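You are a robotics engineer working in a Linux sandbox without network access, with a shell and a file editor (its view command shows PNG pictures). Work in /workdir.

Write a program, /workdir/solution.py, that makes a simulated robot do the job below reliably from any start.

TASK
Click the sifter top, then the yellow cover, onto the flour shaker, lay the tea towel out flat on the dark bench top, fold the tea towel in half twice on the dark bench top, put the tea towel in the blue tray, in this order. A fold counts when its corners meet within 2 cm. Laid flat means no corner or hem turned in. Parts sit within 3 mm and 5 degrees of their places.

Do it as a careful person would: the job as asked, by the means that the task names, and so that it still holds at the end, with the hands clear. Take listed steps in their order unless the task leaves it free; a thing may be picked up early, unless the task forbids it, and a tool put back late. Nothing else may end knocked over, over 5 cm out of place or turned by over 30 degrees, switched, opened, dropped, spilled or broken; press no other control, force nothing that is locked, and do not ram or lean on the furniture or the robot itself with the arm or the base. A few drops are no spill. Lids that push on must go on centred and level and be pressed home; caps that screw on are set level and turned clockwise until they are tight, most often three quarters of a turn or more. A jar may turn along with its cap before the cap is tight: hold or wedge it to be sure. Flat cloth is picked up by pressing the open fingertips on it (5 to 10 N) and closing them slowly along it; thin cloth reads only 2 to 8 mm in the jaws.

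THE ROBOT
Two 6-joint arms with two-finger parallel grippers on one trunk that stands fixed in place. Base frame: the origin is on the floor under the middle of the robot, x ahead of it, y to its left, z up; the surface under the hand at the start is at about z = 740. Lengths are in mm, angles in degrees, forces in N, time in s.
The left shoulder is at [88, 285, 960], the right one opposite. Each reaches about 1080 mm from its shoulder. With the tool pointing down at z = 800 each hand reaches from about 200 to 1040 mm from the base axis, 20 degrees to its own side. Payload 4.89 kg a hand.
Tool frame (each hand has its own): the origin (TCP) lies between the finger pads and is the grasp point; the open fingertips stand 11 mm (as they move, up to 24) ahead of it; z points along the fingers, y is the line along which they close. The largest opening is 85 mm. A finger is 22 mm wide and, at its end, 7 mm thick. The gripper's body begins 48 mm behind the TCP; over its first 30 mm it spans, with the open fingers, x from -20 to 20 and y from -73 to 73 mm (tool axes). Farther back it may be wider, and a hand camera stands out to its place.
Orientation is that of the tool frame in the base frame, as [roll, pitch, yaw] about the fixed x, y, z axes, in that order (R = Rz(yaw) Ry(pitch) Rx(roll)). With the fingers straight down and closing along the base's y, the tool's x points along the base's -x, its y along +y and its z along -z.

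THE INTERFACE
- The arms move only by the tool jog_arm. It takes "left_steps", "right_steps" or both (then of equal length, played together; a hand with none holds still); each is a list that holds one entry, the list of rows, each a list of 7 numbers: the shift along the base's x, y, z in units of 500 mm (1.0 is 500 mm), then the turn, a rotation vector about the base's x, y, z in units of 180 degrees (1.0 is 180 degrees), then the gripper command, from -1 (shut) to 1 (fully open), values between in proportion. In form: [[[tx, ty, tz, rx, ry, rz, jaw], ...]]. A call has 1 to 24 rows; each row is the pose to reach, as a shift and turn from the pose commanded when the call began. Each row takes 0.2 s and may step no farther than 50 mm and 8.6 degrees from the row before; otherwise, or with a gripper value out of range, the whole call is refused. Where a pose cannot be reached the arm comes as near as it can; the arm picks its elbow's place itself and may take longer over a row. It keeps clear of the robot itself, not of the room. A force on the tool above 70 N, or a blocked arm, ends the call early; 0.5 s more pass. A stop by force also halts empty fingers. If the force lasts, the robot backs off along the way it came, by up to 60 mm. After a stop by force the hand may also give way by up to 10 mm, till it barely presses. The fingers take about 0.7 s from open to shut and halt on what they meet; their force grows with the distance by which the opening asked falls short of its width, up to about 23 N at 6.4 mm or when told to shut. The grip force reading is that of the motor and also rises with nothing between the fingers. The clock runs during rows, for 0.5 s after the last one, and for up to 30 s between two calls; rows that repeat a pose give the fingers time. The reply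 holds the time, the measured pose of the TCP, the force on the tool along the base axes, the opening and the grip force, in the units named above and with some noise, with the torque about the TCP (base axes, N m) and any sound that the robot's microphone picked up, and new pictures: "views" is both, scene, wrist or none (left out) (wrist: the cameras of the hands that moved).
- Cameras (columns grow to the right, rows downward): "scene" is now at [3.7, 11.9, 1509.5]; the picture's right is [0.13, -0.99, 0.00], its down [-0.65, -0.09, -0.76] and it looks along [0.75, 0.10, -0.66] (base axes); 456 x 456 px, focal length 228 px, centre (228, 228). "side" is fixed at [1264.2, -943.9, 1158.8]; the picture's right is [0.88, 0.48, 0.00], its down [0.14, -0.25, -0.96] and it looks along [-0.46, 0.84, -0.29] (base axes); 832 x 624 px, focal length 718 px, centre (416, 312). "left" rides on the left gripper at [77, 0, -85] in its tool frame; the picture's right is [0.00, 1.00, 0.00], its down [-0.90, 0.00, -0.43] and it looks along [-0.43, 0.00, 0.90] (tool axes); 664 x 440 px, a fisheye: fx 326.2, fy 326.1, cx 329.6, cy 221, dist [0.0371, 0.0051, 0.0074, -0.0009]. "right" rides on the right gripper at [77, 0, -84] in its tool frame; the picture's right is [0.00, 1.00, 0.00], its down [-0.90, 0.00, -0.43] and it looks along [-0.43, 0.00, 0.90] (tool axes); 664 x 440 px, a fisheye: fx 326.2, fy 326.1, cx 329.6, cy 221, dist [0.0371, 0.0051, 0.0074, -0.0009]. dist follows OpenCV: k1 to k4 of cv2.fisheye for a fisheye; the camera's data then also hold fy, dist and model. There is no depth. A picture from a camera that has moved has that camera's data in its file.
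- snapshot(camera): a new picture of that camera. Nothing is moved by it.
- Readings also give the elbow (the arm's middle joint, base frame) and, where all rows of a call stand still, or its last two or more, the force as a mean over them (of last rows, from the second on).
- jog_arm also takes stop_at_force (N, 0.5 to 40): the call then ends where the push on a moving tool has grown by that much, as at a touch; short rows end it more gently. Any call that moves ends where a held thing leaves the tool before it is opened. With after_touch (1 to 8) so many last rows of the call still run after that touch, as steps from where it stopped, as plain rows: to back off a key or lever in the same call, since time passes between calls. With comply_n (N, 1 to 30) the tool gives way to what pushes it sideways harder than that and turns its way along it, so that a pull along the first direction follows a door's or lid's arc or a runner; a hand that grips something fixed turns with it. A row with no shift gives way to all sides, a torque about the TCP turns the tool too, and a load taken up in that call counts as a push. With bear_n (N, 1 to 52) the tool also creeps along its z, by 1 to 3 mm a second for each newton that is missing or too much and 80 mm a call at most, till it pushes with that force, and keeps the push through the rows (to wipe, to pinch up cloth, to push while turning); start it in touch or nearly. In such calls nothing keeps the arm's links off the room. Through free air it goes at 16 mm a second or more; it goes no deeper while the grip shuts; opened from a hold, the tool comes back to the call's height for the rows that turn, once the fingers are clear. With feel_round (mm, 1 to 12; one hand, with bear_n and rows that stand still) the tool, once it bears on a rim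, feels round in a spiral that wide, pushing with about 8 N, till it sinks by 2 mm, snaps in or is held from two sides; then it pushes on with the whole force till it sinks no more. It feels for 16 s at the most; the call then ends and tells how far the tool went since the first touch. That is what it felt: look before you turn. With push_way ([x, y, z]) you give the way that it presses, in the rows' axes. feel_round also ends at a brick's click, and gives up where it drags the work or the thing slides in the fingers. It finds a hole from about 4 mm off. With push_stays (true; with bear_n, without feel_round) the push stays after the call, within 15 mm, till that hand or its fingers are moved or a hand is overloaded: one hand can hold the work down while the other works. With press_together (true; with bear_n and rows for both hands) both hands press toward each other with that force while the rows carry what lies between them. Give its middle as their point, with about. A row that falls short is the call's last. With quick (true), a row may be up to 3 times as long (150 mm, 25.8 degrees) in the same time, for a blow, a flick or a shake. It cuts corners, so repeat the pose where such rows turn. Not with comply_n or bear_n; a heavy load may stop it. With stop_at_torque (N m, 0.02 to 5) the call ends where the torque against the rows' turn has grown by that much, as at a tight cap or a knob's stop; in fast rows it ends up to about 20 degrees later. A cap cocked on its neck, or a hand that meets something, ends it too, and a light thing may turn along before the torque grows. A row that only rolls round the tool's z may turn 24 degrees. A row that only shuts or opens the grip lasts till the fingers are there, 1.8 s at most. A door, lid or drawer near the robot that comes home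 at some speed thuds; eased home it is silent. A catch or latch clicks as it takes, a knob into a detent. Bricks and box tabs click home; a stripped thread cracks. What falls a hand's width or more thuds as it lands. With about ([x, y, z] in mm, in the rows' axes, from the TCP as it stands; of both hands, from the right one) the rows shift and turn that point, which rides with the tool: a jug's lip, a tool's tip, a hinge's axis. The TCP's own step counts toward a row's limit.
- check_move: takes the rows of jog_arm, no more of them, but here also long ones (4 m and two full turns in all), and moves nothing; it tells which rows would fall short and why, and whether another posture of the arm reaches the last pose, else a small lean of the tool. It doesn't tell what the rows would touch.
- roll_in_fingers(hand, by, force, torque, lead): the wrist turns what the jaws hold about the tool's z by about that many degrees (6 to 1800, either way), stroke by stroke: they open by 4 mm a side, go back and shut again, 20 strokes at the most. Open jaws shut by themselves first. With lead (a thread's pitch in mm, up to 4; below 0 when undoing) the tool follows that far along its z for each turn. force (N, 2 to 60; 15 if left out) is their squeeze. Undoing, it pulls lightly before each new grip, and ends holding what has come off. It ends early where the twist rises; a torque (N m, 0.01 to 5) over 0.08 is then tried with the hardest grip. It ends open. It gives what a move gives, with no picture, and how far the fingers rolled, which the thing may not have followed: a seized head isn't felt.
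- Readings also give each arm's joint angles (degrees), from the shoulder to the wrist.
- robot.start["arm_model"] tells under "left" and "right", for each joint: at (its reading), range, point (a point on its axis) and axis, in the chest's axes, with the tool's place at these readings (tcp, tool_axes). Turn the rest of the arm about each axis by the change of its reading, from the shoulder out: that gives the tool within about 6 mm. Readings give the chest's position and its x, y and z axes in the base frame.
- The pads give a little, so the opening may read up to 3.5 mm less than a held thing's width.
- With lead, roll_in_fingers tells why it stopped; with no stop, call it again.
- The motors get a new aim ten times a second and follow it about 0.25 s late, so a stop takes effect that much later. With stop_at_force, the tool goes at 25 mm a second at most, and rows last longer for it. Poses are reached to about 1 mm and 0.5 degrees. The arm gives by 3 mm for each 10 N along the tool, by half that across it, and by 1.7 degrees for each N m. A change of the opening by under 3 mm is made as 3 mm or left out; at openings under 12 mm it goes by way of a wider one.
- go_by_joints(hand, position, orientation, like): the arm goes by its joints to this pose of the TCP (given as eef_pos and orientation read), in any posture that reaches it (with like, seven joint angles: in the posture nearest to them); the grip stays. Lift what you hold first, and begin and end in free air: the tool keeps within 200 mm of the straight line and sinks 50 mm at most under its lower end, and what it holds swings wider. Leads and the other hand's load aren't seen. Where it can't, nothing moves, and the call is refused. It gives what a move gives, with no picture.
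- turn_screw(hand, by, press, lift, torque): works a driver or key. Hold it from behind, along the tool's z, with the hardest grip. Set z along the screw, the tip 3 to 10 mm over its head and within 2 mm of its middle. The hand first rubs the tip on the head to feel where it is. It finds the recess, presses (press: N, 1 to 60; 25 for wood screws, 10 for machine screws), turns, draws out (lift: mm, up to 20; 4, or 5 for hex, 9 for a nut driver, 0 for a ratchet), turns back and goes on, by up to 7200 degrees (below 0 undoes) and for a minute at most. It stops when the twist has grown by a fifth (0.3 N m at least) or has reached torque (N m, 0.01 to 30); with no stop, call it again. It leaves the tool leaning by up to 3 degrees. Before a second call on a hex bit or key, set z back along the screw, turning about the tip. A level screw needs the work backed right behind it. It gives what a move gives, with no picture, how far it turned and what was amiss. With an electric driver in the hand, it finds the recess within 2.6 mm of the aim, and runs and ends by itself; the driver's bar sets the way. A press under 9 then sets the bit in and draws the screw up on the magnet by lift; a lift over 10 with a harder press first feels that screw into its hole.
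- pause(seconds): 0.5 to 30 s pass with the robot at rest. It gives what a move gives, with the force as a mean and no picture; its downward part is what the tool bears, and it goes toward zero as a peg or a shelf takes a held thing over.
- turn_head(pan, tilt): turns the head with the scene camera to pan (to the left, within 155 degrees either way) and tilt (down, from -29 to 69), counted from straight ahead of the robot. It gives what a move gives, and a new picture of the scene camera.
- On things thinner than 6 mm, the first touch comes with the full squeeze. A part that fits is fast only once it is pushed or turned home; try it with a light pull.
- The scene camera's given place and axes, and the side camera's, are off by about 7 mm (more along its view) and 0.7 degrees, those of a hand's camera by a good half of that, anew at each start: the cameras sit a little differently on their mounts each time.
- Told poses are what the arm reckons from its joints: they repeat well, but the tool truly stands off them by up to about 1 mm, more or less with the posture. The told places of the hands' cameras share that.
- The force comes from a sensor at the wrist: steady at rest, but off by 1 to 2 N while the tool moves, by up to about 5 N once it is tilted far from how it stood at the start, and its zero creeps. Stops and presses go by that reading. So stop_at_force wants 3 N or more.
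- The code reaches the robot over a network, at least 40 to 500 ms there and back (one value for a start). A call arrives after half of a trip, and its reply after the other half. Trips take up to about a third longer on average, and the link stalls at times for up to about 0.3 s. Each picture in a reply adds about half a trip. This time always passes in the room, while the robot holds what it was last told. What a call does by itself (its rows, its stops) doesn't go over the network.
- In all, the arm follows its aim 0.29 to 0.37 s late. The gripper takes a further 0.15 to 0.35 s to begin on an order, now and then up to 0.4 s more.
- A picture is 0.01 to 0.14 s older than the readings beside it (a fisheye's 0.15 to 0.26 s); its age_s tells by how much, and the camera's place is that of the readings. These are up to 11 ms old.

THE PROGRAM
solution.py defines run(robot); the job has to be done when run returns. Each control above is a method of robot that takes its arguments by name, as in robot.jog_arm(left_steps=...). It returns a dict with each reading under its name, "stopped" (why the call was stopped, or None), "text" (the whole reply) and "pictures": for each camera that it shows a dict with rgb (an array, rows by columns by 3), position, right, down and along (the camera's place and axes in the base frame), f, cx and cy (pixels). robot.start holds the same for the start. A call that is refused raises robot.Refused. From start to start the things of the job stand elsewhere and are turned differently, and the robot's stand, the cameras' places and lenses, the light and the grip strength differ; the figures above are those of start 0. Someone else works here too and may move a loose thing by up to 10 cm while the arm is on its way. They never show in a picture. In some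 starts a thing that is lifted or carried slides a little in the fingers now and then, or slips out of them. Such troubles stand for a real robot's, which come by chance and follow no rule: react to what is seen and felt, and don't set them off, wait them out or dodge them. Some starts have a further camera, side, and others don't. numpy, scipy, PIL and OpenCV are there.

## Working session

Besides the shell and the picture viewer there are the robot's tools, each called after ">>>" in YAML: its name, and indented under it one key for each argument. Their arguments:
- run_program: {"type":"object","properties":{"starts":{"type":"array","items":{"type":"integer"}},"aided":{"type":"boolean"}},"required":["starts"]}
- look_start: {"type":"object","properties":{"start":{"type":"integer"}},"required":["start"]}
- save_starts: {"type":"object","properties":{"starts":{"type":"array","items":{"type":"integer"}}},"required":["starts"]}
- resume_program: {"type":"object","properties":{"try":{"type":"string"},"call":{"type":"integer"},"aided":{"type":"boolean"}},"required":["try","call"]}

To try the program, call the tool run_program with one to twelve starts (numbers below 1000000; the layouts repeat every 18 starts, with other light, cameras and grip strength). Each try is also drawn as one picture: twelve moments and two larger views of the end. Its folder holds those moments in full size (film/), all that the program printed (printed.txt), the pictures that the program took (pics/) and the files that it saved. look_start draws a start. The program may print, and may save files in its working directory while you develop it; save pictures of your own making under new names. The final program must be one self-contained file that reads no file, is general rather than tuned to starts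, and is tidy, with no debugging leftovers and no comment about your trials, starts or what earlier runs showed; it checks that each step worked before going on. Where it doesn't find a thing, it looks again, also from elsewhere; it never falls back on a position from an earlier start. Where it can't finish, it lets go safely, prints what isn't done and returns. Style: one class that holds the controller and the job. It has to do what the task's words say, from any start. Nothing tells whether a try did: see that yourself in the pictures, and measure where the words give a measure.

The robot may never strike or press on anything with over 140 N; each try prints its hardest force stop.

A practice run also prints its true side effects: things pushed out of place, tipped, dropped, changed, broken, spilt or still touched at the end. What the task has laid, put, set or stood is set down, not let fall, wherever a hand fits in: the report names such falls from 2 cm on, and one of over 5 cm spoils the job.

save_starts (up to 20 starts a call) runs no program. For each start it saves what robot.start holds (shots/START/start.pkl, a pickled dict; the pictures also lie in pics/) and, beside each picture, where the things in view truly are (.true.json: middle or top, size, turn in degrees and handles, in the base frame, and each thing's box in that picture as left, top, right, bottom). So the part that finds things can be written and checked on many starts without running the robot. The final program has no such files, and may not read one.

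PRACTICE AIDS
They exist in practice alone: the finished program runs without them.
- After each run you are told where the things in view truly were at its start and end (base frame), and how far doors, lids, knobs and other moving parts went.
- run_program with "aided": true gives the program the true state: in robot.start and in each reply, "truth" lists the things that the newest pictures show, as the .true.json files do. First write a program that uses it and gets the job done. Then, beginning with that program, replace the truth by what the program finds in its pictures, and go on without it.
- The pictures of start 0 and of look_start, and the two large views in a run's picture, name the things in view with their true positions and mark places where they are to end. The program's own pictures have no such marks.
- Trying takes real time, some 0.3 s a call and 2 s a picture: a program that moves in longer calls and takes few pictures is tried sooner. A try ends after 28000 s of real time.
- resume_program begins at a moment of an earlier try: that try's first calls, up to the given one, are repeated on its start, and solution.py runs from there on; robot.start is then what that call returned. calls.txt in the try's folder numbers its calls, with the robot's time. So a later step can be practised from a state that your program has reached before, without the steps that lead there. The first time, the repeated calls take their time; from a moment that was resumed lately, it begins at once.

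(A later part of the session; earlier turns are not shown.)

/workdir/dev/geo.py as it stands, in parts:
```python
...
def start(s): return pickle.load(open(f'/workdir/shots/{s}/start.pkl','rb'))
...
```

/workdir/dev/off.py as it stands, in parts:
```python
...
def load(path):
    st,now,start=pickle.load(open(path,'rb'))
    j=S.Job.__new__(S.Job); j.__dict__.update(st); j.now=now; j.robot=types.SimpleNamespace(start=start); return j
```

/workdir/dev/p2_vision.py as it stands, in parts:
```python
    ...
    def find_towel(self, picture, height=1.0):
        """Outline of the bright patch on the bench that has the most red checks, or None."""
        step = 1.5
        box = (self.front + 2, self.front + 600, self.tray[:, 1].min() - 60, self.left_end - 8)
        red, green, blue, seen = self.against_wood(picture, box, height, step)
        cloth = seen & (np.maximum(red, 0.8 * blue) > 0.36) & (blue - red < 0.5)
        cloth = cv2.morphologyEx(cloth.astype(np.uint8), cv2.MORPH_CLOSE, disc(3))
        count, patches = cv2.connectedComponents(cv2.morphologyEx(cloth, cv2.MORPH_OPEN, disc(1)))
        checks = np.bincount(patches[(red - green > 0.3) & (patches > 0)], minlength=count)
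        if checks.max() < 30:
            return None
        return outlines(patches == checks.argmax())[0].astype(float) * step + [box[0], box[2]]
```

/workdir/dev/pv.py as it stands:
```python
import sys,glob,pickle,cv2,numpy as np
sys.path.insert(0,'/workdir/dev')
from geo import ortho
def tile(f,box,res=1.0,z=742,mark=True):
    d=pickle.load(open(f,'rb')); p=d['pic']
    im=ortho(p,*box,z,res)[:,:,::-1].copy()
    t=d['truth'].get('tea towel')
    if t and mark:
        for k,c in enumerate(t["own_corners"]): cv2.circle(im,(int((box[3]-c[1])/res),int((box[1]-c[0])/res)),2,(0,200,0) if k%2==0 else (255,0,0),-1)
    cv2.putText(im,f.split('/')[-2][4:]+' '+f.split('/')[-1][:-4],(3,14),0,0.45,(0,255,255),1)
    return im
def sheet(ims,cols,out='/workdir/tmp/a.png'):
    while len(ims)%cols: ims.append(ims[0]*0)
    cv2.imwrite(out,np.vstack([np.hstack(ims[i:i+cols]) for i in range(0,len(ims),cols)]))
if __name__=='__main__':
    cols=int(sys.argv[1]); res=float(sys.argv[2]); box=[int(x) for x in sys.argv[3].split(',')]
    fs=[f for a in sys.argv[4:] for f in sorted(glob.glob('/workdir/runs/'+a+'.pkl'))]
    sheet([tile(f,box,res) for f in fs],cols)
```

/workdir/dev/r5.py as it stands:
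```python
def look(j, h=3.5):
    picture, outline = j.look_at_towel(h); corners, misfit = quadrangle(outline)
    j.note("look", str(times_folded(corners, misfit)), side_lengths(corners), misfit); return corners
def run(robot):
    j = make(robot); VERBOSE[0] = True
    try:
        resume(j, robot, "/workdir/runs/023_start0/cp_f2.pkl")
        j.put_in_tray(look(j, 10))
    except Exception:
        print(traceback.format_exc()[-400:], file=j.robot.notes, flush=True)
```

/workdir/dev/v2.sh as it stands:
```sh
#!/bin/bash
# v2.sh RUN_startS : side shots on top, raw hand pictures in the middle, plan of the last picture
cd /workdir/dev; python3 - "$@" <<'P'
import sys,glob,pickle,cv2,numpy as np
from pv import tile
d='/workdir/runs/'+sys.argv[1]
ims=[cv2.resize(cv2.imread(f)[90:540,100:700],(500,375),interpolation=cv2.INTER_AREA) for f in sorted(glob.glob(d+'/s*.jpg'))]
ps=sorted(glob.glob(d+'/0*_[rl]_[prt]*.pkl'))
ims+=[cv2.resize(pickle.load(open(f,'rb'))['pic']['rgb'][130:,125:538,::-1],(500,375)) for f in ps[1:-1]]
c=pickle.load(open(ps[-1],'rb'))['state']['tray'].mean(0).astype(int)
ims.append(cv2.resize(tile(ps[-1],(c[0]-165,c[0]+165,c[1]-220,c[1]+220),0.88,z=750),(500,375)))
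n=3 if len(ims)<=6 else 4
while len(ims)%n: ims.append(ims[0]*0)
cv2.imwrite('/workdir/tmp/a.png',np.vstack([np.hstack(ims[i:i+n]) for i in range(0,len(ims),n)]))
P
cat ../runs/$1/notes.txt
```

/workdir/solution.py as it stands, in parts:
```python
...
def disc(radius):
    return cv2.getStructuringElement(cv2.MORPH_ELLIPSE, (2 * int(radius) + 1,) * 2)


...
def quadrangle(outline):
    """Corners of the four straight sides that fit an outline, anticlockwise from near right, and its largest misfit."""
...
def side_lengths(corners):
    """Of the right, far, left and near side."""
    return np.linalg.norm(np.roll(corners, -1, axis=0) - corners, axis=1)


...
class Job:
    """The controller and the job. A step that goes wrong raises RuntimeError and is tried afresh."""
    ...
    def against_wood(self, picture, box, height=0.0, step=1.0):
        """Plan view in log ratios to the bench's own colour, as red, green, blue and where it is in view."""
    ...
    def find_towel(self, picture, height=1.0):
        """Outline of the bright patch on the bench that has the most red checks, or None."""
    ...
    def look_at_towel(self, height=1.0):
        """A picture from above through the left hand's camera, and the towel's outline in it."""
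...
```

```bash
cd /workdir/dev; ./v2.sh 034_start0; cut -c1-220 ../runs/034_start0/log.txt | sed -n 5,30p
```

```text
look #3 t328 2 [218,153,219,160] 4 | open 0.26 top 17 gaps [7, 7, 8, 11, 11, 13]
   slid [[559, 131, 724], [547, 125, 729], [542, 132, 729], [550, 137, 737]]
pinch #16 t346 [44,23] [39,23] 
   hang [[888, -173, 1006], [879, -180, 1018], [877, -173, 1023], [883, -171, 1017]]
CHECKPOINT over call 20 t=355 real 109
   down [[700, -174, 774], [692, -180, 787], [691, -174, 792], [697, -172, 786]]
tray #26 t366 [223,157,218,164] 9 | open 0.27 top 19 gaps [7, 8, 8, 10, 12, 14]
5 t=331.3 take_open_end>touch_down>travel {} | l [687.1, 125.2, 807.4] F[-1.1, -1.2, -0.2] w0.0 g18.4 | r [685.2, -12.3, 807.2] F[0.0, 0.2, -0.5] w0.0 g18.6 
6 t=332.6 put_in_tray>take_open_end>touch_down {} | l [686.9, 125.1, 772.7] F[-1.0, -1.5, 0.0] w0.0 g18.8 | r [685.2, -12.5, 772.7] F[-0.1, 0.0, 0.0] w0.0 g18.6 
7 t=334.1 put_in_tray>take_open_end>touch_down {'bear_n': 6} | l [687.7, 124.4, 770.3] F[-2.2, -0.6, 6.5] w0.0 g18.8 | r [685.4, -11.0, 768.0] F[-1.2, -1.6, 7.9] w0.0 g18.5 
8 t=336.8 put_in_tray>take_open_end {} | l [603.0, 123.8, 837.6] F[-0.9, -1.5, -0.4] w0.0 g18.4 | r [603.8, -10.7, 834.4] F[-0.3, 0.5, -0.9] w0.0 g18.8 
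9 t=339.6 put_in_tray>take_open_end>travel {} | l [528.0, 123.0, 785.9] F[0.3, -1.2, 4.5] w68.1 g0.1 | r [528.2, -11.4, 784.4] F[1.8, 0.0, -1.2] w68.1 g0.0 
10 snapshot {'camera': 'side'} put_in_tray>take_open_end>_shot
11 t=341.7 put_in_tray>take_open_end {} | l [571.7, 123.2, 741.8] F[-0.4, -1.3, 4.4] w68.1 g0.1 | r [571.5, -11.6, 741.2] F[1.3, -0.3, -1.4] w68.1 g0.0 
12 snapshot {'camera': 'left'} take_open_end>picture>picture
13 t=344.1 put_in_tray>take_open_end {} | l [571.0, 123.5, 780.7] F[0.0, -1.0, 4.2] w68.1 g0.1 | r [570.8, -11.3, 779.9] F[1.6, -0.3, -1.6] w68.1 g0.0 
14 snapshot {'camera': 'left'} take_open_end>picture>picture
15 snapshot {'camera': 'right'} take_open_end>picture>picture
16 t=346.3 take_open_end>grip>set_jaws {} | l [570.9, 123.5, 780.5] F[-0.2, -1.0, 4.1] w4.4 g23.0 | r [571.2, -11.1, 779.8] F[1.7, -0.5, -1.4] w3.9 g23.2 
17 snapshot {'camera': 'left'} take_open_end>picture>picture
18 t=350.0 put_in_tray>lead {} | l [719.3, 125.6, 1017.4] F[-0.4, -1.3, 1.3] w4.4 g22.4 | r [719.2, -12.6, 1016.7] F[0.7, 0.0, -1.3] w3.9 g22.8 
19 t=354.7 put_in_tray>lead {} | l [885.6, -178.6, 1012.4] F[-0.2, -1.1, 2.7] w4.4 g23.1 | r [893.0, -316.0, 1016.8] F[0.6, 0.0, -0.6] w3.9 g22.8 
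20 snapshot {'camera': 'side'} put_in_tray>_shot
21 t=358.8 put_in_tray>lead {} | l [698.7, -179.2, 781.2] F[0.4, -1.8, 4.3] w4.4 g23.3 | r [698.6, -317.5, 780.4] F[1.6, 0.3, -0.8] w3.9 g23.0 
22 snapshot {'camera': 'side'} put_in_tray>_shot
23 t=360.4 release>let_go>set_jaws {} | l [698.8, -179.1, 779.9] F[-0.2, -1.4, 2.7] w30.4 g0.1 | r [698.4, -317.1, 780.1] F[1.3, -0.2, -0.7] w29.9 g0.0 
24 t=361.9 put_in_tray>release {} | l [668.6, -178.9, 879.5] F[-0.5, -1.3, 2.0] w30.4 g0.0 | r [668.8, -317.3, 880.1] F[1.1, 0.3, -1.2] w29.9 g0.0 
25 t=365.8 put_in_tray {} | l [697.6, 429.8, 1039.7] F[-0.6, -0.2, -0.2] w84.9 g0.0 | r [744.7, -368.1, 1089.6] F[0.4, 0.1, -0.5] w84.9 g0.1 
26 snapshot {'camera': 'right'} put_in_tray>picture>picture
```

View /workdir/tmp/a.png

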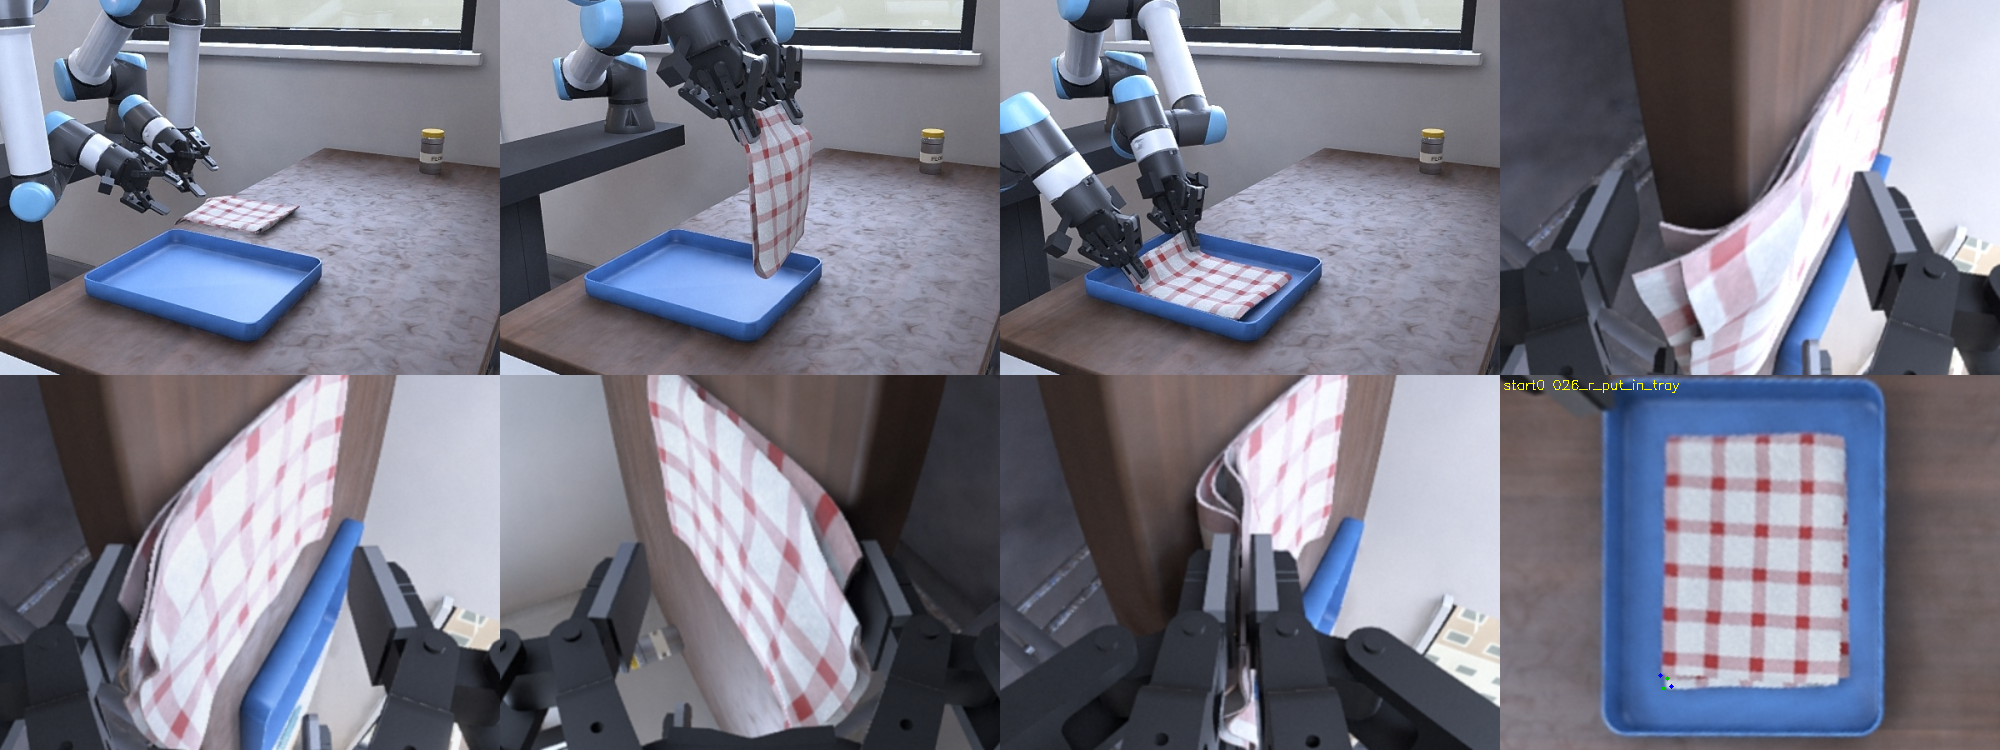

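```bash
cd /workdir/dev; python3 nn.py 017; cat > flatstat.py <<'P'
import sys,glob,pickle,numpy as np
sys.path.insert(0,'/workdir')
from solution import *
np.set_printoptions(precision=0,suppress=True,linewidth=200)
class R: pass
r=R(); r.start=pickle.load(open('/workdir/shots/0/start.pkl','rb'))
j=Job(r)
for run in sys.argv[1:]:
  for f in sorted(glob.glob(f'/workdir/runs/{run}*/*look_at_towel.pkl')):
    d=pickle.load(open(f,'rb')); t=d['truth'].get('tea towel')
    if not t or t['lies_open']<0.93: continue
    j.__dict__.update(d['state']); o=j.find_towel(d['pic'],1.0)
    c,m=quadrangle(o); C=np.array(t['own_corners'])
    gap=np.linalg.norm(c[:,None]-o,axis=2).min(1)
    k=np.linalg.norm(c[:,None]-C[:,:2],axis=2).argmin(1)
    print(f.split('/')[-2][4:].ljust(8),f.split('/')[-1][:3],'%.2f'%t['lies_open'],side_lengths(c),'m%2.0f'%m,'gap',gap,'true',np.linalg.norm(c-C[k,:2],axis=1),'z',C[k,2]-740,'k',k)
P
python3 flatstat.py 017
```

```text
0: L#65(.20) T#75:440 T#88:438 L#103(.58) hem2,-1 laid#118:404 L0#126(.97 [312,430,315,429] 3 h9 [311 426 311 426]) L1#141(.51 [155,441,158,434] 7 h10 g[7,8,426,433,434,441]) L#159(.29 [197,255,241,217] 66 h44 g[69,88,116,130,154,190]) T#169:472 L#184(.44) hem6,-1 laid#199:363 L#202(.81)
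2: L#59(.17) T#69:415 T#82:431 L#97(.55) hem7,-1 laid#112:404 L#120(.91 [318,394,304,420] 41 h29 [310 372 172 364]) hem7,1 laid#135:432 L#143(.97 [298,432,317,433] 45 h22 [278 425 260 369]) hem3,-1 laid#158:436 L#166(.99 [313,429,310,439] 42 h9 [313 427 262 379])
3: L#59(.19) T#69:417 T#82:447 L#97(.46) hem9,1 laid#112:109 L#115(.46) hem8,-1 laid#130:423 L#138(.93 [307,414,316,424] 26 h22 [298 332 291 410]) hem5,1 laid#153:438 L#161(.99 [312,436,316,438] 11 h7 [299 419 312 430]) hem4,-1 laid#176:436 L#184(1 [314,437,316,439] 13 h10 [298 416 313 436]) hem3,1 laid#199:439 L#207(1 [318,438,308,438] 19 h21 [298 420 263 428])
5: L#59(.20) T#69:451 L#84(.54) hem5,-1 laid#99:406 L#107(.97 [315,418,308,442] 11 h12 [283 385 312 431]) hem4,1 !the pinch caught no cloth#112 L#118(.84) hem4,-1 laid#133:438 L#141(.98 [317,400,326,506] 30 h11 [296 416 315 431]) hem5,-1 laid#156:440 L#164(.99 [322,414,309,479] 18 h12 [296 420 314 427]) hem2,-1 laid#179:440 L#187(.99 [319,409,314,489] 23 h12 [297 420 315 427]) !the pinch caught no cloth#192 L#197(.99 [320,416,311,474] 21 h12 [297 420 315 427])
6: L#72(.19) T#82:444 L#97(.54) hem3,-1 laid#112:433 L0#120(.98 [312,429,312,433] 7 h11 [308 429 306 427]) L1#135(.48 [156,439,154,436] 10 h19 g[12,17,425,428,431,434]) L2#153(.27 [222,179,214,168] 16 h27 g[7,9,12,20,24,33]) TRAY#169(.29 [203,205,218,155] 24 h39 g[19,22,41,46,62,82]) END t=398 r1513
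7: L#59(.20) T#69:400 T#82:419 T#95:413 L#110(.43) T#120:410 T#133:325 T#146:422 L#161(.69) hem4,-1 laid#176:436 L#184(.99 [315,433,315,439] 36 h12 [268 394 299 417])
8: L#59(.19) T#69:403 T#82:445 L#97(.54) hem9,-1 laid#112:426 L#120(.94 [306,427,306,429] 30 h21 [300 349 275 418]) hem5,1 laid#135:435 L#143(.98 [309,433,313,437] 6 h6 [314 429 313 429]) hem2,-1 !stopped in row 1 (left hand): the held thing l#148 L#153(.96 [303,431,312,440] 18 h27 [265 422 299 432]) hem2,1 laid#168:437 L#176(.97 [328,450,271,414] 16 h20 [315 432 256 415]) hem3,-1 laid#191:435 L#199(1 [313,433,315,437] 4 h9 [310 429 314 437])
9: L#59(.18) T#69:407 T#82:432 L#97(.53) hem4,-1 !the pinch caught no cloth#102 L#108(.50) hem4,-1 laid#123:349 L#126(.76) hem8,1 laid#141:437 L#149(.98 [320,434,305,438] 7 h16 [308 434 260 409]) hem2,-1 laid#164:440 L#172(1 [318,434,311,444] 6 h11 [314 432 297 418])
10: L#59(.18) T#69:378 T#82:392 T#95:368 L#110(.53) hem14,1 laid#125:208 L#128(.51) T#138:394 T#151:427 !the pinch caught no cloth#156 L#162(.48)
11: L#49(.19) !stopped in row 3 (left hand): the held thing l#53 L#58(.20) T#68:387 T#81:358 T#94:469 L#109(.37) T#119:494 L#134(.58) hem3,-1 laid#149:442 L0#157(.98 [315,430,313,437] 5 h11 [311 429 314 432]) L1#172(.50 [157,439,157,433] 10 h16 g[1,5,433,434,436,437]) L2#190(.27 [220,173,221,156] 16 h20 g[9,17,17,17,20,23]) TRAY#206(.24 [191,161,216,159] 14 h35 g[5,9,13,19,20,24]) END t=462 r1994
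12: L#59(.17) T#69:407 T#82:421 T#95:451 !the pinch caught no cloth#100 L#106(.46) hem13,1 !stopped in row 1 (left hand): the held thing l#111 L#116(.47) hem12,1 laid#131:395 L#134(.64) hem8,-1 laid#149:388 L#152(.87) hem4,1 laid#167:391 L#170(.83) hem6,-1 laid#185:390 L#188(.87)
13: L#59(.18) T#69:453 L#84(.54) hem6,-1 laid#99:431 L#107(.64) hem3,1 laid#122:433 L#130(.95 [316,437,315,410] 15 h19 [310 374 293 415]) hem3,1 laid#145:424 L#153(.98 [322,435,309,436] 17 h20 [314 370 290 416]) hem5,-1 !stopped in row 1 (left hand): the held thing l#158 L#163(.95 [315,431,297,440] 22 h20 [293 372 280 413]) hem5,-1 laid#178:440 L#186(1 [324,428,305,459] 18 h11 [301 434 297 417])
start0   126 0.97 [312. 430. 315. 429.] m 3 gap [3. 1. 3. 2.] true [3. 1. 3. 3.] z [1. 1. 1. 1.] k [1 0 3 2]
start11  149 0.93 [314. 391. 304. 442.] m13 gap [13. 13.  4. 12.] true [14. 10. 14. 13.] z [8. 1. 1. 4.] k [3 2 1 0]
start11  157 0.98 [315. 430. 313. 437.] m 5 gap [4. 2. 1. 3.] true [5. 4. 1. 6.] z [6. 1. 1. 4.] k [3 2 1 0]
start13  130 0.95 [316. 437. 315. 410.] m15 gap [ 4. 15.  2.  5.] true [33. 26.  2.  6.] z [ 1.  1. 12.  1.] k [2 3 0 1]
start13  153 0.98 [322. 435. 309. 436.] m17 gap [14. 17.  1.  5.] true [41. 30.  8. 30.] z [ 1.  1. 11.  1.] k [2 3 0 1]
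start13  163 0.95 [315. 431. 297. 440.] m22 gap [15. 22.  1.  4.] true [43. 35. 10. 27.] z [1. 1. 3. 1.] k [2 3 0 1]
start13  186 1.00 [324. 428. 305. 459.] m18 gap [ 4. 18.  1.  1.] true [ 6. 31. 11. 23.] z [8. 1. 1. 1.] k [2 3 0 1]
start2   143 0.97 [298. 432. 317. 433.] m45 gap [ 5.  4.  7. 45.] true [17.  5.  4. 88.] z [1. 1. 1. 1.] k [0 1 2 3]
start2   166 0.99 [313. 429. 310. 439.] m42 gap [ 3.  1.  1. 42.] true [ 1.  3.  2. 86.] z [1. 1. 1. 1.] k [0 1 2 3]
start3   138 0.93 [307. 414. 316. 424.] m26 gap [ 2. 13. 26. 13.] true [ 6. 22. 73. 18.] z [1. 1. 2. 1.] k [0 1 2 3]
start3   161 0.99 [312. 436. 316. 438.] m11 gap [ 3. 11.  2.  6.] true [ 2. 22.  1.  7.] z [1. 1. 1. 1.] k [0 1 2 3]
start3   184 1.00 [314. 437. 316. 439.] m13 gap [ 1. 13.  3.  3.] true [ 2. 25.  2.  5.] z [1. 1. 1. 1.] k [0 1 2 3]
start3   207 1.00 [318. 438. 308. 438.] m19 gap [ 5. 12.  3. 19.] true [ 6. 23.  2. 44.] z [1. 1. 1. 1.] k [0 1 2 3]
start5   107 0.97 [315. 418. 308. 442.] m11 gap [ 3.  1.  2. 11.] true [ 1.  4. 10. 63.] z [1. 4. 1. 7.] k [2 3 0 1]
start5   133 0.96 [318. 419. 296. 438.] m18 gap [12.  8.  6. 18.] true [10.  1. 16. 27.] z [2. 2. 1. 1.] k [2 3 0 1]
start5   141 0.98 [317. 400. 326. 506.] m30 gap [5. 1. 1. 2.] true [ 2.  1. 32. 90.] z [1. 4. 1. 1.] k [2 3 0 1]
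start5   156 0.96 [320. 424. 296. 440.] m14 gap [ 8. 12.  3. 14.] true [ 7.  4.  1. 24.] z [1. 3. 1. 1.] k [2 3 0 1]
start5   164 0.99 [322. 414. 309. 479.] m18 gap [ 7.  3.  2. 17.] true [ 5.  3. 16. 60.] z [1. 3. 3. 1.] k [2 3 0 1]
start5   179 0.96 [317. 427. 298. 440.] m14 gap [ 6. 14.  4. 14.] true [ 3.  3.  5. 24.] z [1. 3. 1. 1.] k [2 3 0 1]
start5   187 0.99 [319. 409. 314. 489.] m23 gap [ 6.  3.  2. 15.] true [ 3.  3. 22. 70.] z [1. 4. 3. 1.] k [2 3 0 1]
start5   197 0.99 [320. 416. 311. 474.] m21 gap [ 4.  4.  2. 12.] true [ 2.  5. 15. 55.] z [1. 4. 3. 1.] k [2 3 0 1]
start6   112 0.93 [304. 412. 301. 433.] m13 gap [13.  9.  6.  5.] true [13.  8. 15.  6.] z [ 1.  1. 17.  1.] k [2 3 0 1]
start6   120 0.98 [312. 429. 312. 433.] m 7 gap [7. 7. 3. 2.] true [8. 5. 4. 3.] z [1. 1. 1. 1.] k [2 3 0 1]
start7   176 0.96 [313. 422. 308. 436.] m40 gap [ 6. 15.  3. 40.] true [ 6. 20.  2. 71.] z [1. 1. 1. 1.] k [2 3 0 1]
start7   184 0.99 [315. 433. 315. 439.] m36 gap [ 3. 13.  1. 36.] true [ 2. 20.  2. 70.] z [1. 1. 1. 1.] k [2 3 0 1]
start8   112 0.93 [310. 427. 299. 426.] m31 gap [ 4. 27. 31.  8.] true [ 4. 58. 75. 14.] z [3. 2. 1. 1.] k [0 1 2 3]
start8   120 0.94 [306. 427. 306. 429.] m30 gap [ 1. 18. 30.  8.] true [ 6. 38. 58. 12.] z [6. 1. 1. 1.] k [0 1 2 3]
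start8   143 0.98 [309. 433. 313. 437.] m 6 gap [4. 4. 1. 4.] true [ 4. 10.  4.  6.] z [1. 1. 5. 1.] k [0 1 2 3]
start8   153 0.96 [303. 431. 312. 440.] m18 gap [ 6. 18. 12.  5.] true [ 5. 35. 15.  5.] z [1. 1. 4. 1.] k [0 1 2 3]
start8   176 0.97 [328. 450. 271. 414.] m16 gap [16.  6. 12.  7.] true [16.  9. 11.  9.] z [1. 1. 5. 1.] k [0 1 2 3]
start8   191 0.93 [306. 431. 285. 435.] m 8 gap [6. 7. 1. 1.] true [ 5.  9. 11.  3.] z [1. 1. 1. 1.] k [0 1 2 3]
start8   199 1.00 [313. 433. 315. 437.] m 4 gap [3. 4. 2. 2.] true [2. 5. 2. 2.] z [1. 1. 4. 1.] k [0 1 2 3]
start9   149 0.98 [320. 434. 305. 438.] m 7 gap [6. 4. 2. 6.] true [ 6.  6.  4. 52.] z [1. 1. 1. 1.] k [0 1 2 3]
start9   164 0.98 [305. 431. 314. 440.] m20 gap [ 3. 10.  8. 20.] true [ 3.  4.  7. 31.] z [1. 1. 1. 1.] k [0 1 2 3]
start9   172 1.00 [318. 434. 311. 444.] m 6 gap [3. 3. 0. 3.] true [ 2.  4.  2. 29.] z [1. 1. 1. 1.] k [0 1 2 3]
```

```bash
cd /workdir/dev; python3 pv.py 4 1.0 545,985,-100,420 '017_start9/172*' '017_start9/149*' '017_start5/164*' '017_start13/186*' '017_start3/184*' '017_start2/166*' '017_start7/184*' '017_start8/199*'
```

```text
(no output)
```

View /workdir/tmp/a.png

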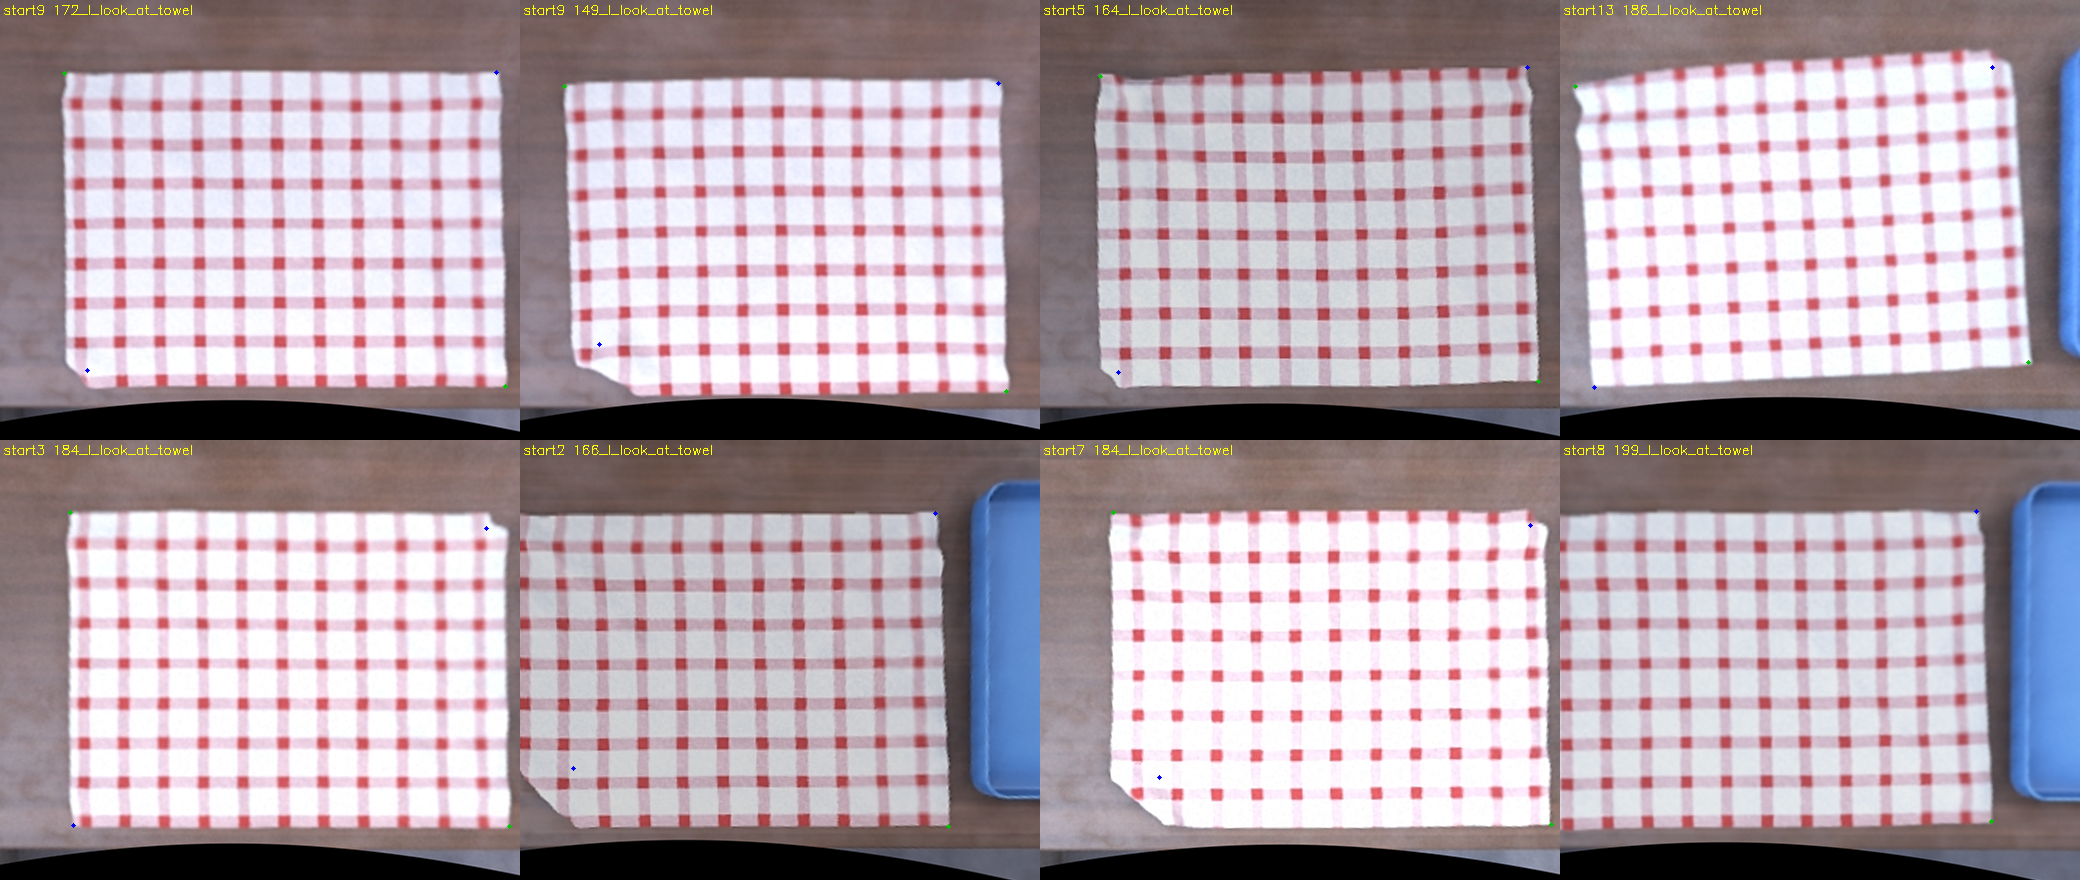

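```bash
cd /workdir/dev; cat > mask1.py <<'P'
import sys,glob,pickle,numpy as np
sys.path.insert(0,'/workdir')
from solution import *
from pv import sheet, tile
class R: pass
r=R(); r.start=pickle.load(open('/workdir/shots/0/start.pkl','rb'))
j=Job(r); ims=[]
box=(545,1045,-130,520)
for a in sys.argv[2:]:
  for f in sorted(glob.glob(f'/workdir/runs/{a}.pkl')):
    d=pickle.load(open(f,'rb')); j.__dict__.update(d['state']); o=j.find_towel(d['pic'],1.0)
    res=1.3; im=tile(f,box,res)
    if o is not None:
        for x,y in o: cv2.circle(im,(int((box[3]-y)/res),int((box[1]-x)/res)),0,(255,128,0),-1)
    ims.append(im)
sheet(ims,int(sys.argv[1]))
P
python3 mask1.py 4 '017_start9/172*' '017_start5/164*' '017_start3/097*' '017_start3/115*' '017_start3/130*' '017_start7/161*' '017_start7/176*' '017_start13/084*' '017_start13/099*' '017_start13/107*' '017_start13/122*' '017_start13/130*'
```

```text
(no output)
```

View /workdir/tmp/a.png

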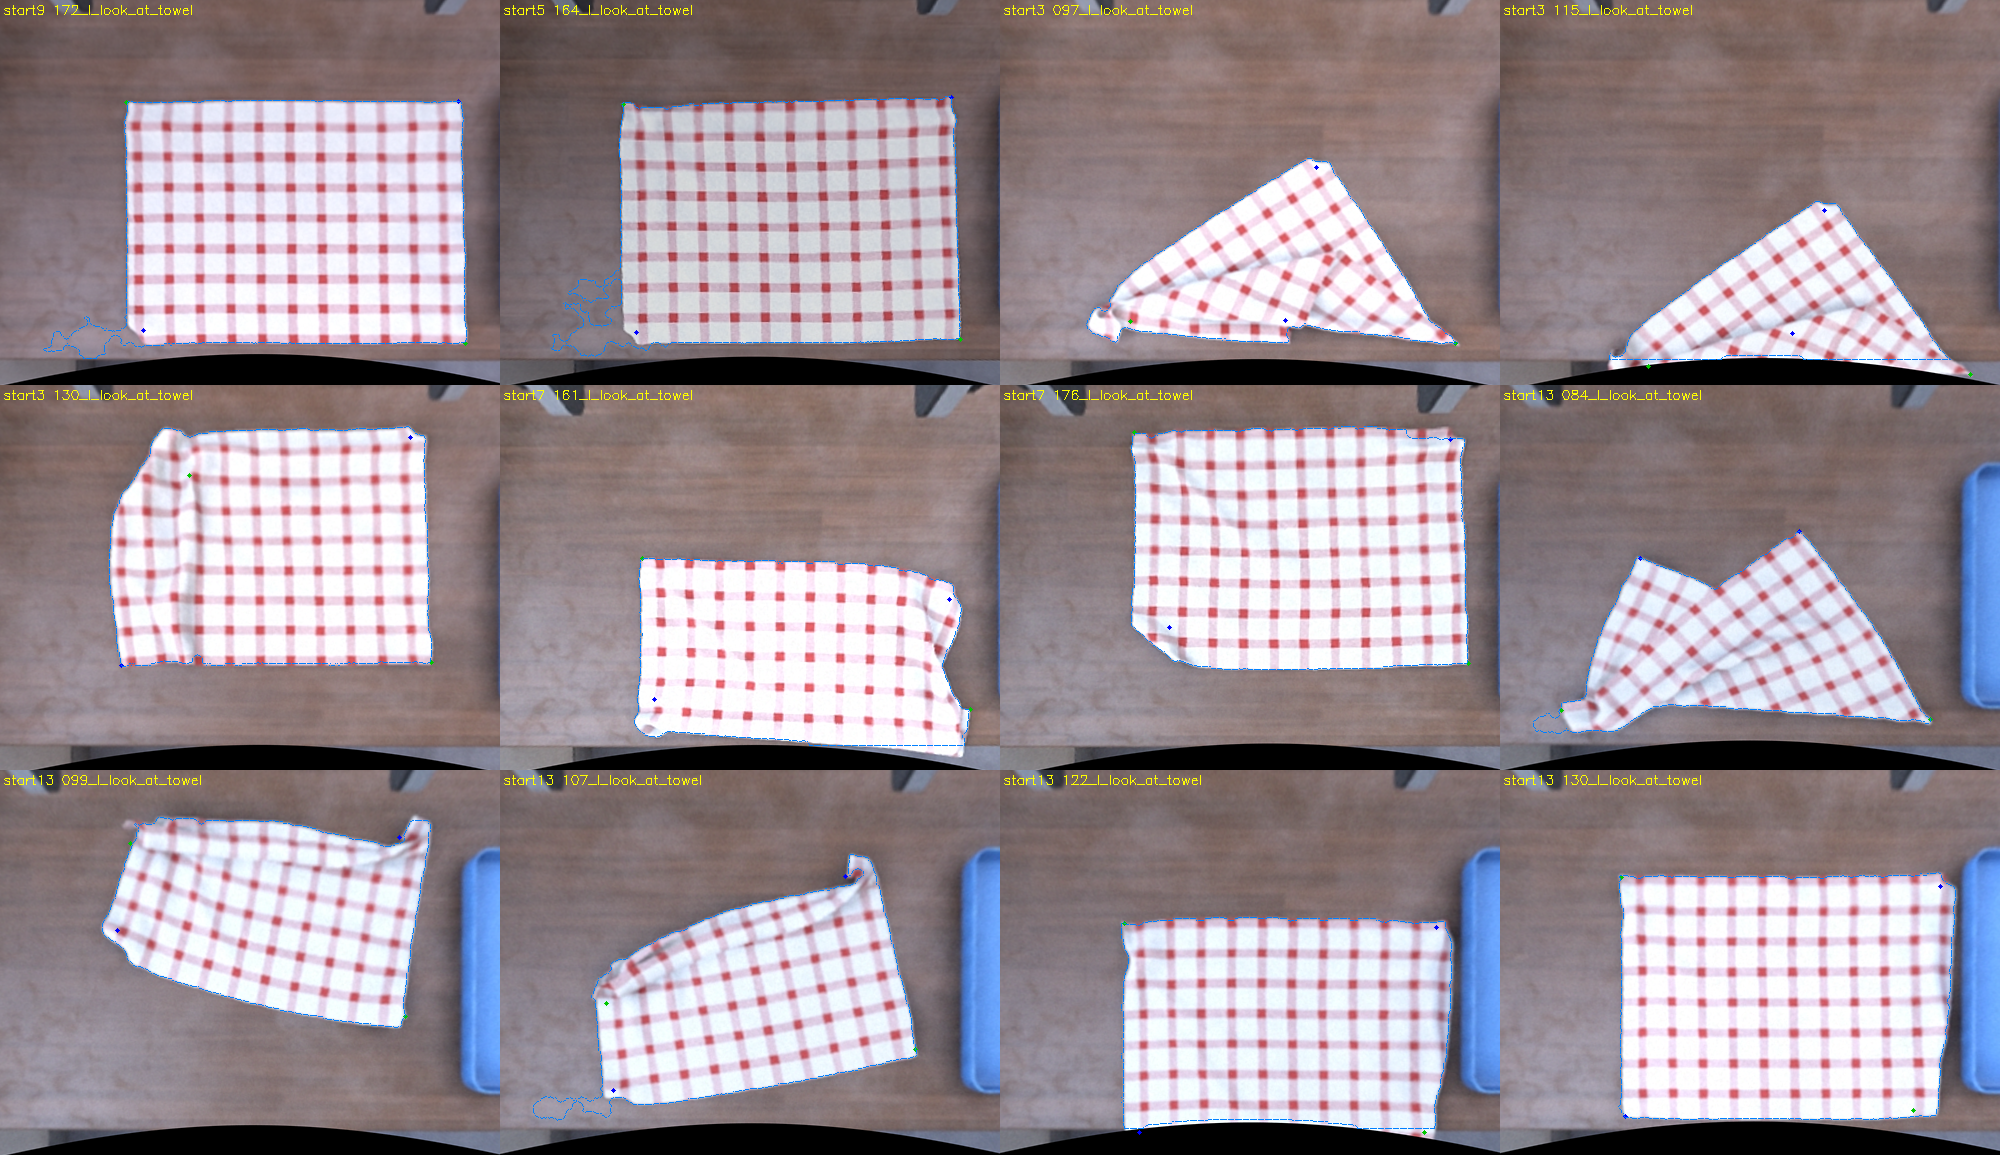

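```bash
cd /workdir/dev; cat > mask2.py <<'P'
import sys,glob,pickle,numpy as np
sys.path.insert(0,'/workdir')
from solution import *
np.set_printoptions(precision=2,suppress=True,linewidth=200)
class R: pass
r=R(); r.start=pickle.load(open('/workdir/shots/0/start.pkl','rb'))
j=Job(r); seenst=set()
for f in sorted(glob.glob('/workdir/runs/01[5-7]*/*look_at_towel.pkl')):
    d=pickle.load(open(f,'rb')); t=d['truth'].get('tea towel'); st=f.split('/')[-2].split('start')[1]
    if not t or t['lies_open']<0.95 or st in seenst: continue
    seenst.add(st)
    j.__dict__.update(d['state']); box=(j.front+2,j.front+600,j.tray[:,1].max()+15,j.left_end-8)
    red,green,blue,seen=j.against_wood(d['pic'],box,1.0,1.5)
    C=(np.array(t['own_corners'])[:,:2]-[box[0],box[2]])/1.5
    m=np.zeros(red.shape,np.uint8); cv2.fillConvexPoly(m,C[:,::-1].astype(np.int32),1)
    ins=(cv2.erode(m,disc(10))>0)&seen; ring=(cv2.dilate(m,disc(70))>0)&(cv2.dilate(m,disc(22))==0)&seen
    chk=ins&(red-green>0.3)
    print(st.rjust(2),'in red',np.percentile(red[ins],[0.5,5,50,95]),'green',np.percentile(green[ins],[0.5,5,50]),'checks r,r-g',np.median(red[chk]).round(2),np.median((red-green)[chk]).round(2),'| wood red',np.percentile(red[ring],[50,95,99.8]),'green',np.percentile(green[ring],[95,99.8]),'r-g',np.percentile((red-green)[ring],[1,99.8]))
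P
python3 mask2.py
```

```text
 0 in red [0.45 0.51 0.68 0.73] green [-0.2   0.08  0.79] checks r,r-g 0.49 0.56 | wood red [0.07 0.24 0.31] green [0.33 0.4 ] r-g [-0.11  0.06]
11 in red [0.41 0.49 0.66 0.71] green [-0.24  0.02  0.77] checks r,r-g 0.47 0.56 | wood red [0.03 0.22 0.3 ] green [0.32 0.39] r-g [-0.11  0.07]
13 in red [0.44 0.51 0.67 0.7 ] green [-0.19  0.12  0.77] checks r,r-g 0.49 0.51 | wood red [0.08 0.25 0.33] green [0.35 0.41] r-g [-0.11  0.06]
 2 in red [0.36 0.44 0.62 0.67] green [-0.3  -0.11  0.72] checks r,r-g 0.43 0.6 | wood red [0.02 0.58 0.67] green [0.64 0.85] r-g [-0.18  0.7 ]
 3 in red [0.45 0.5  0.66 0.68] green [-0.2   0.12  0.78] checks r,r-g 0.48 0.52 | wood red [0.07 0.2  0.27] green [0.29 0.36] r-g [-0.11  0.06]
 5 in red [0.43 0.52 0.7  0.76] green [-0.22  0.    0.81] checks r,r-g 0.51 0.59 | wood red [0.07 0.27 0.36] green [0.37 0.45] r-g [-0.11  0.05]
 6 in red [0.4  0.48 0.56 0.56] green [-0.22  0.1   0.72] checks r,r-g 0.45 0.51 | wood red [0.02 0.19 0.28] green [0.28 0.36] r-g [-0.1   0.07]
 7 in red [0.41 0.5  0.66 0.71] green [-0.22  0.06  0.77] checks r,r-g 0.48 0.54 | wood red [0.11 0.23 0.72] green [0.3  0.86] r-g [-0.14  0.07]
 8 in red [0.42 0.49 0.65 0.71] green [-0.23  0.08  0.76] checks r,r-g 0.47 0.54 | wood red [0.03 0.19 0.26] green [0.28 0.33] r-g [-0.1   0.06]
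 9 in red [0.46 0.55 0.71 0.78] green [-0.18  0.12  0.82] checks r,r-g 0.52 0.54 | wood red [0.07 0.27 0.74] green [0.36 0.79] r-g [-0.1   0.28]
```

```bash
cd /workdir/dev; python3 - <<'P'
s=open('p2_vision.py').read()
old=s[s.index("        cloth = seen & (np.maximum(red, 0.8 * blue) > 0.36)"):s.index("        cloth = cv2.morphologyEx(cloth.astype(np.uint8), cv2.MORPH_CLOSE")]
new='''        bright = np.maximum(red, 0.8 * blue) + 0.4 * (red - green).clip(0)
        bare = (seen & (cv2.dilate(np.uint8(bright > 0.55), disc(4)) == 0)).astype(np.float32)
        sheen = cv2.blur(bright * bare, (31, 31)) / np.maximum(cv2.blur(bare, (31, 31)), 0.01)
        cloth = seen & (bright > 0.33 + 0.6 * sheen.clip(0, 0.35)) & (blue - red < 0.5)
'''
open('p2_vision.py','w').write(s.replace(old,new))
P
./mk.sh p0_head.py p1_motion.py p2_vision.py p3_lids.py p4_towel.py devwrap.py r5.py; python3 flatstat.py 015 016 017; python3 mask1.py 4 '017_start9/172*' '017_start5/164*' '017_start13/084*' '017_start13/107*' '017_start7/176*' '017_start*/059*look*'
```

```text
ok
start0   126 0.97 [312. 430. 314. 427.] m 4 gap [3. 1. 4. 4.] true [3. 1. 3. 3.] z [1. 1. 1. 1.] k [1 0 3 2]
start11  149 0.93 [315. 393. 303. 442.] m14 gap [14. 13.  4. 13.] true [15. 10. 13. 12.] z [8. 1. 1. 4.] k [3 2 1 0]
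start11  157 0.98 [316. 430. 312. 436.] m 4 gap [4. 2. 1. 3.] true [5. 4. 1. 5.] z [6. 1. 1. 4.] k [3 2 1 0]
start13  130 0.95 [316. 438. 315. 410.] m15 gap [ 5. 15.  1.  5.] true [34. 27.  2.  5.] z [ 1.  1. 12.  1.] k [2 3 0 1]
start13  153 0.98 [317. 444. 314. 415.] m15 gap [13. 15.  2.  3.] true [42. 29.  4.  7.] z [ 1.  1. 11.  1.] k [2 3 0 1]
start13  163 0.95 [312. 443. 301. 416.] m21 gap [14. 21.  9.  5.] true [41. 35. 10.  7.] z [1. 1. 3. 1.] k [2 3 0 1]
start13  186 1.00 [319. 436. 312. 438.] m15 gap [ 3. 15.  9.  2.] true [ 4. 28. 11.  1.] z [8. 1. 1. 1.] k [2 3 0 1]
start2   143 0.97 [298. 432. 317. 432.] m44 gap [ 5.  4.  7. 44.] true [18.  4.  4. 87.] z [1. 1. 1. 1.] k [0 1 2 3]
start2   166 0.99 [313. 430. 310. 437.] m42 gap [ 3.  1.  1. 42.] true [ 1.  3.  2. 84.] z [1. 1. 1. 1.] k [0 1 2 3]
start3   138 0.93 [308. 413. 312. 423.] m25 gap [ 1. 13. 25. 12.] true [ 5. 23. 72. 17.] z [1. 1. 2. 1.] k [0 1 2 3]
start3   161 0.99 [312. 436. 316. 436.] m11 gap [ 3. 11.  2.  7.] true [ 2. 21.  1.  5.] z [1. 1. 1. 1.] k [0 1 2 3]
start3   184 1.00 [313. 435. 316. 439.] m12 gap [ 2. 12.  3.  4.] true [ 1. 23.  1.  4.] z [1. 1. 1. 1.] k [0 1 2 3]
start3   207 1.00 [318. 437. 308. 436.] m21 gap [ 6. 12.  4. 20.] true [ 7. 21.  2. 44.] z [1. 1. 1. 1.] k [0 1 2 3]
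start5   107 0.97 [312. 425. 313. 428.] m28 gap [ 4.  1.  5. 28.] true [ 1.  4.  7. 50.] z [1. 4. 1. 7.] k [2 3 0 1]
start5   133 0.96 [318. 419. 296. 437.] m18 gap [12.  8.  7. 18.] true [10.  1. 17. 26.] z [2. 2. 1. 1.] k [2 3 0 1]
start5   141 0.98 [316. 432. 309. 436.] m14 gap [ 6.  1.  2. 14.] true [ 3.  1.  2. 23.] z [1. 4. 1. 1.] k [2 3 0 1]
start5   156 0.96 [319. 424. 297. 439.] m14 gap [ 7. 12.  2. 14.] true [ 6.  4.  2. 23.] z [1. 3. 1. 1.] k [2 3 0 1]
start5   164 0.99 [318. 433. 308. 438.] m14 gap [ 5.  2.  4. 14.] true [ 2.  2.  5. 23.] z [1. 3. 3. 1.] k [2 3 0 1]
start5   179 0.96 [318. 427. 298. 437.] m15 gap [ 7. 15.  4. 13.] true [ 4.  3.  5. 22.] z [1. 3. 1. 1.] k [2 3 0 1]
start5   187 0.99 [317. 432. 308. 440.] m15 gap [ 5.  4.  3. 15.] true [ 2.  3.  4. 24.] z [1. 4. 3. 1.] k [2 3 0 1]
start5   197 0.99 [318. 433. 309. 439.] m15 gap [ 4.  4.  4. 15.] true [ 2.  3.  4. 23.] z [1. 4. 3. 1.] k [2 3 0 1]
start6   112 0.93 [305. 415. 302. 429.] m13 gap [13. 11.  6.  6.] true [14. 10. 15.  6.] z [ 1.  1. 17.  1.] k [2 3 0 1]
start6   120 0.98 [313. 430. 311. 431.] m 8 gap [7. 8. 4. 2.] true [8. 6. 3. 1.] z [1. 1. 1. 1.] k [2 3 0 1]
start7   176 0.96 [312. 422. 309. 436.] m41 gap [ 5. 15.  4. 41.] true [ 4. 20.  3. 71.] z [1. 1. 1. 1.] k [2 3 0 1]
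start7   184 0.99 [316. 433. 314. 436.] m34 gap [ 4. 13.  2. 34.] true [ 2. 20.  2. 67.] z [1. 1. 1. 1.] k [2 3 0 1]
start8   112 0.93 [310. 427. 301. 425.] m32 gap [ 3. 26. 32.  8.] true [ 4. 58. 76. 13.] z [3. 2. 1. 1.] k [0 1 2 3]
start8   120 0.94 [306. 427. 305. 427.] m30 gap [ 1. 18. 30.  7.] true [ 5. 38. 58. 11.] z [6. 1. 1. 1.] k [0 1 2 3]
start8   143 0.98 [309. 434. 314. 436.] m 7 gap [5. 4. 2. 3.] true [ 4. 11.  5.  5.] z [1. 1. 5. 1.] k [0 1 2 3]
start8   153 0.96 [303. 431. 312. 439.] m18 gap [ 7. 18. 12.  5.] true [ 5. 35. 14.  4.] z [1. 1. 4. 1.] k [0 1 2 3]
start8   176 0.97 [328. 449. 271. 414.] m16 gap [16.  6. 11.  7.] true [16.  9. 11.  9.] z [1. 1. 5. 1.] k [0 1 2 3]
start8   191 0.93 [306. 432. 285. 436.] m 9 gap [6. 7. 1. 2.] true [ 5.  8. 11.  3.] z [1. 1. 1. 1.] k [0 1 2 3]
start8   199 1.00 [313. 433. 315. 436.] m 4 gap [4. 3. 3. 1.] true [3. 5. 4. 2.] z [1. 1. 4. 1.] k [0 1 2 3]
start9   149 0.98 [312. 434. 317. 433.] m30 gap [ 1.  2.  5. 30.] true [ 1.  4.  6. 58.] z [1. 1. 1. 1.] k [0 1 2 3]
start9   164 0.98 [305. 432. 314. 438.] m19 gap [ 2. 10.  9. 19.] true [ 2.  4.  7. 29.] z [1. 1. 1. 1.] k [0 1 2 3]
start9   172 1.00 [314. 436. 315. 439.] m16 gap [ 1.  2.  4. 16.] true [ 0.  3.  2. 25.] z [1. 1. 1. 1.] k [0 1 2 3]
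```

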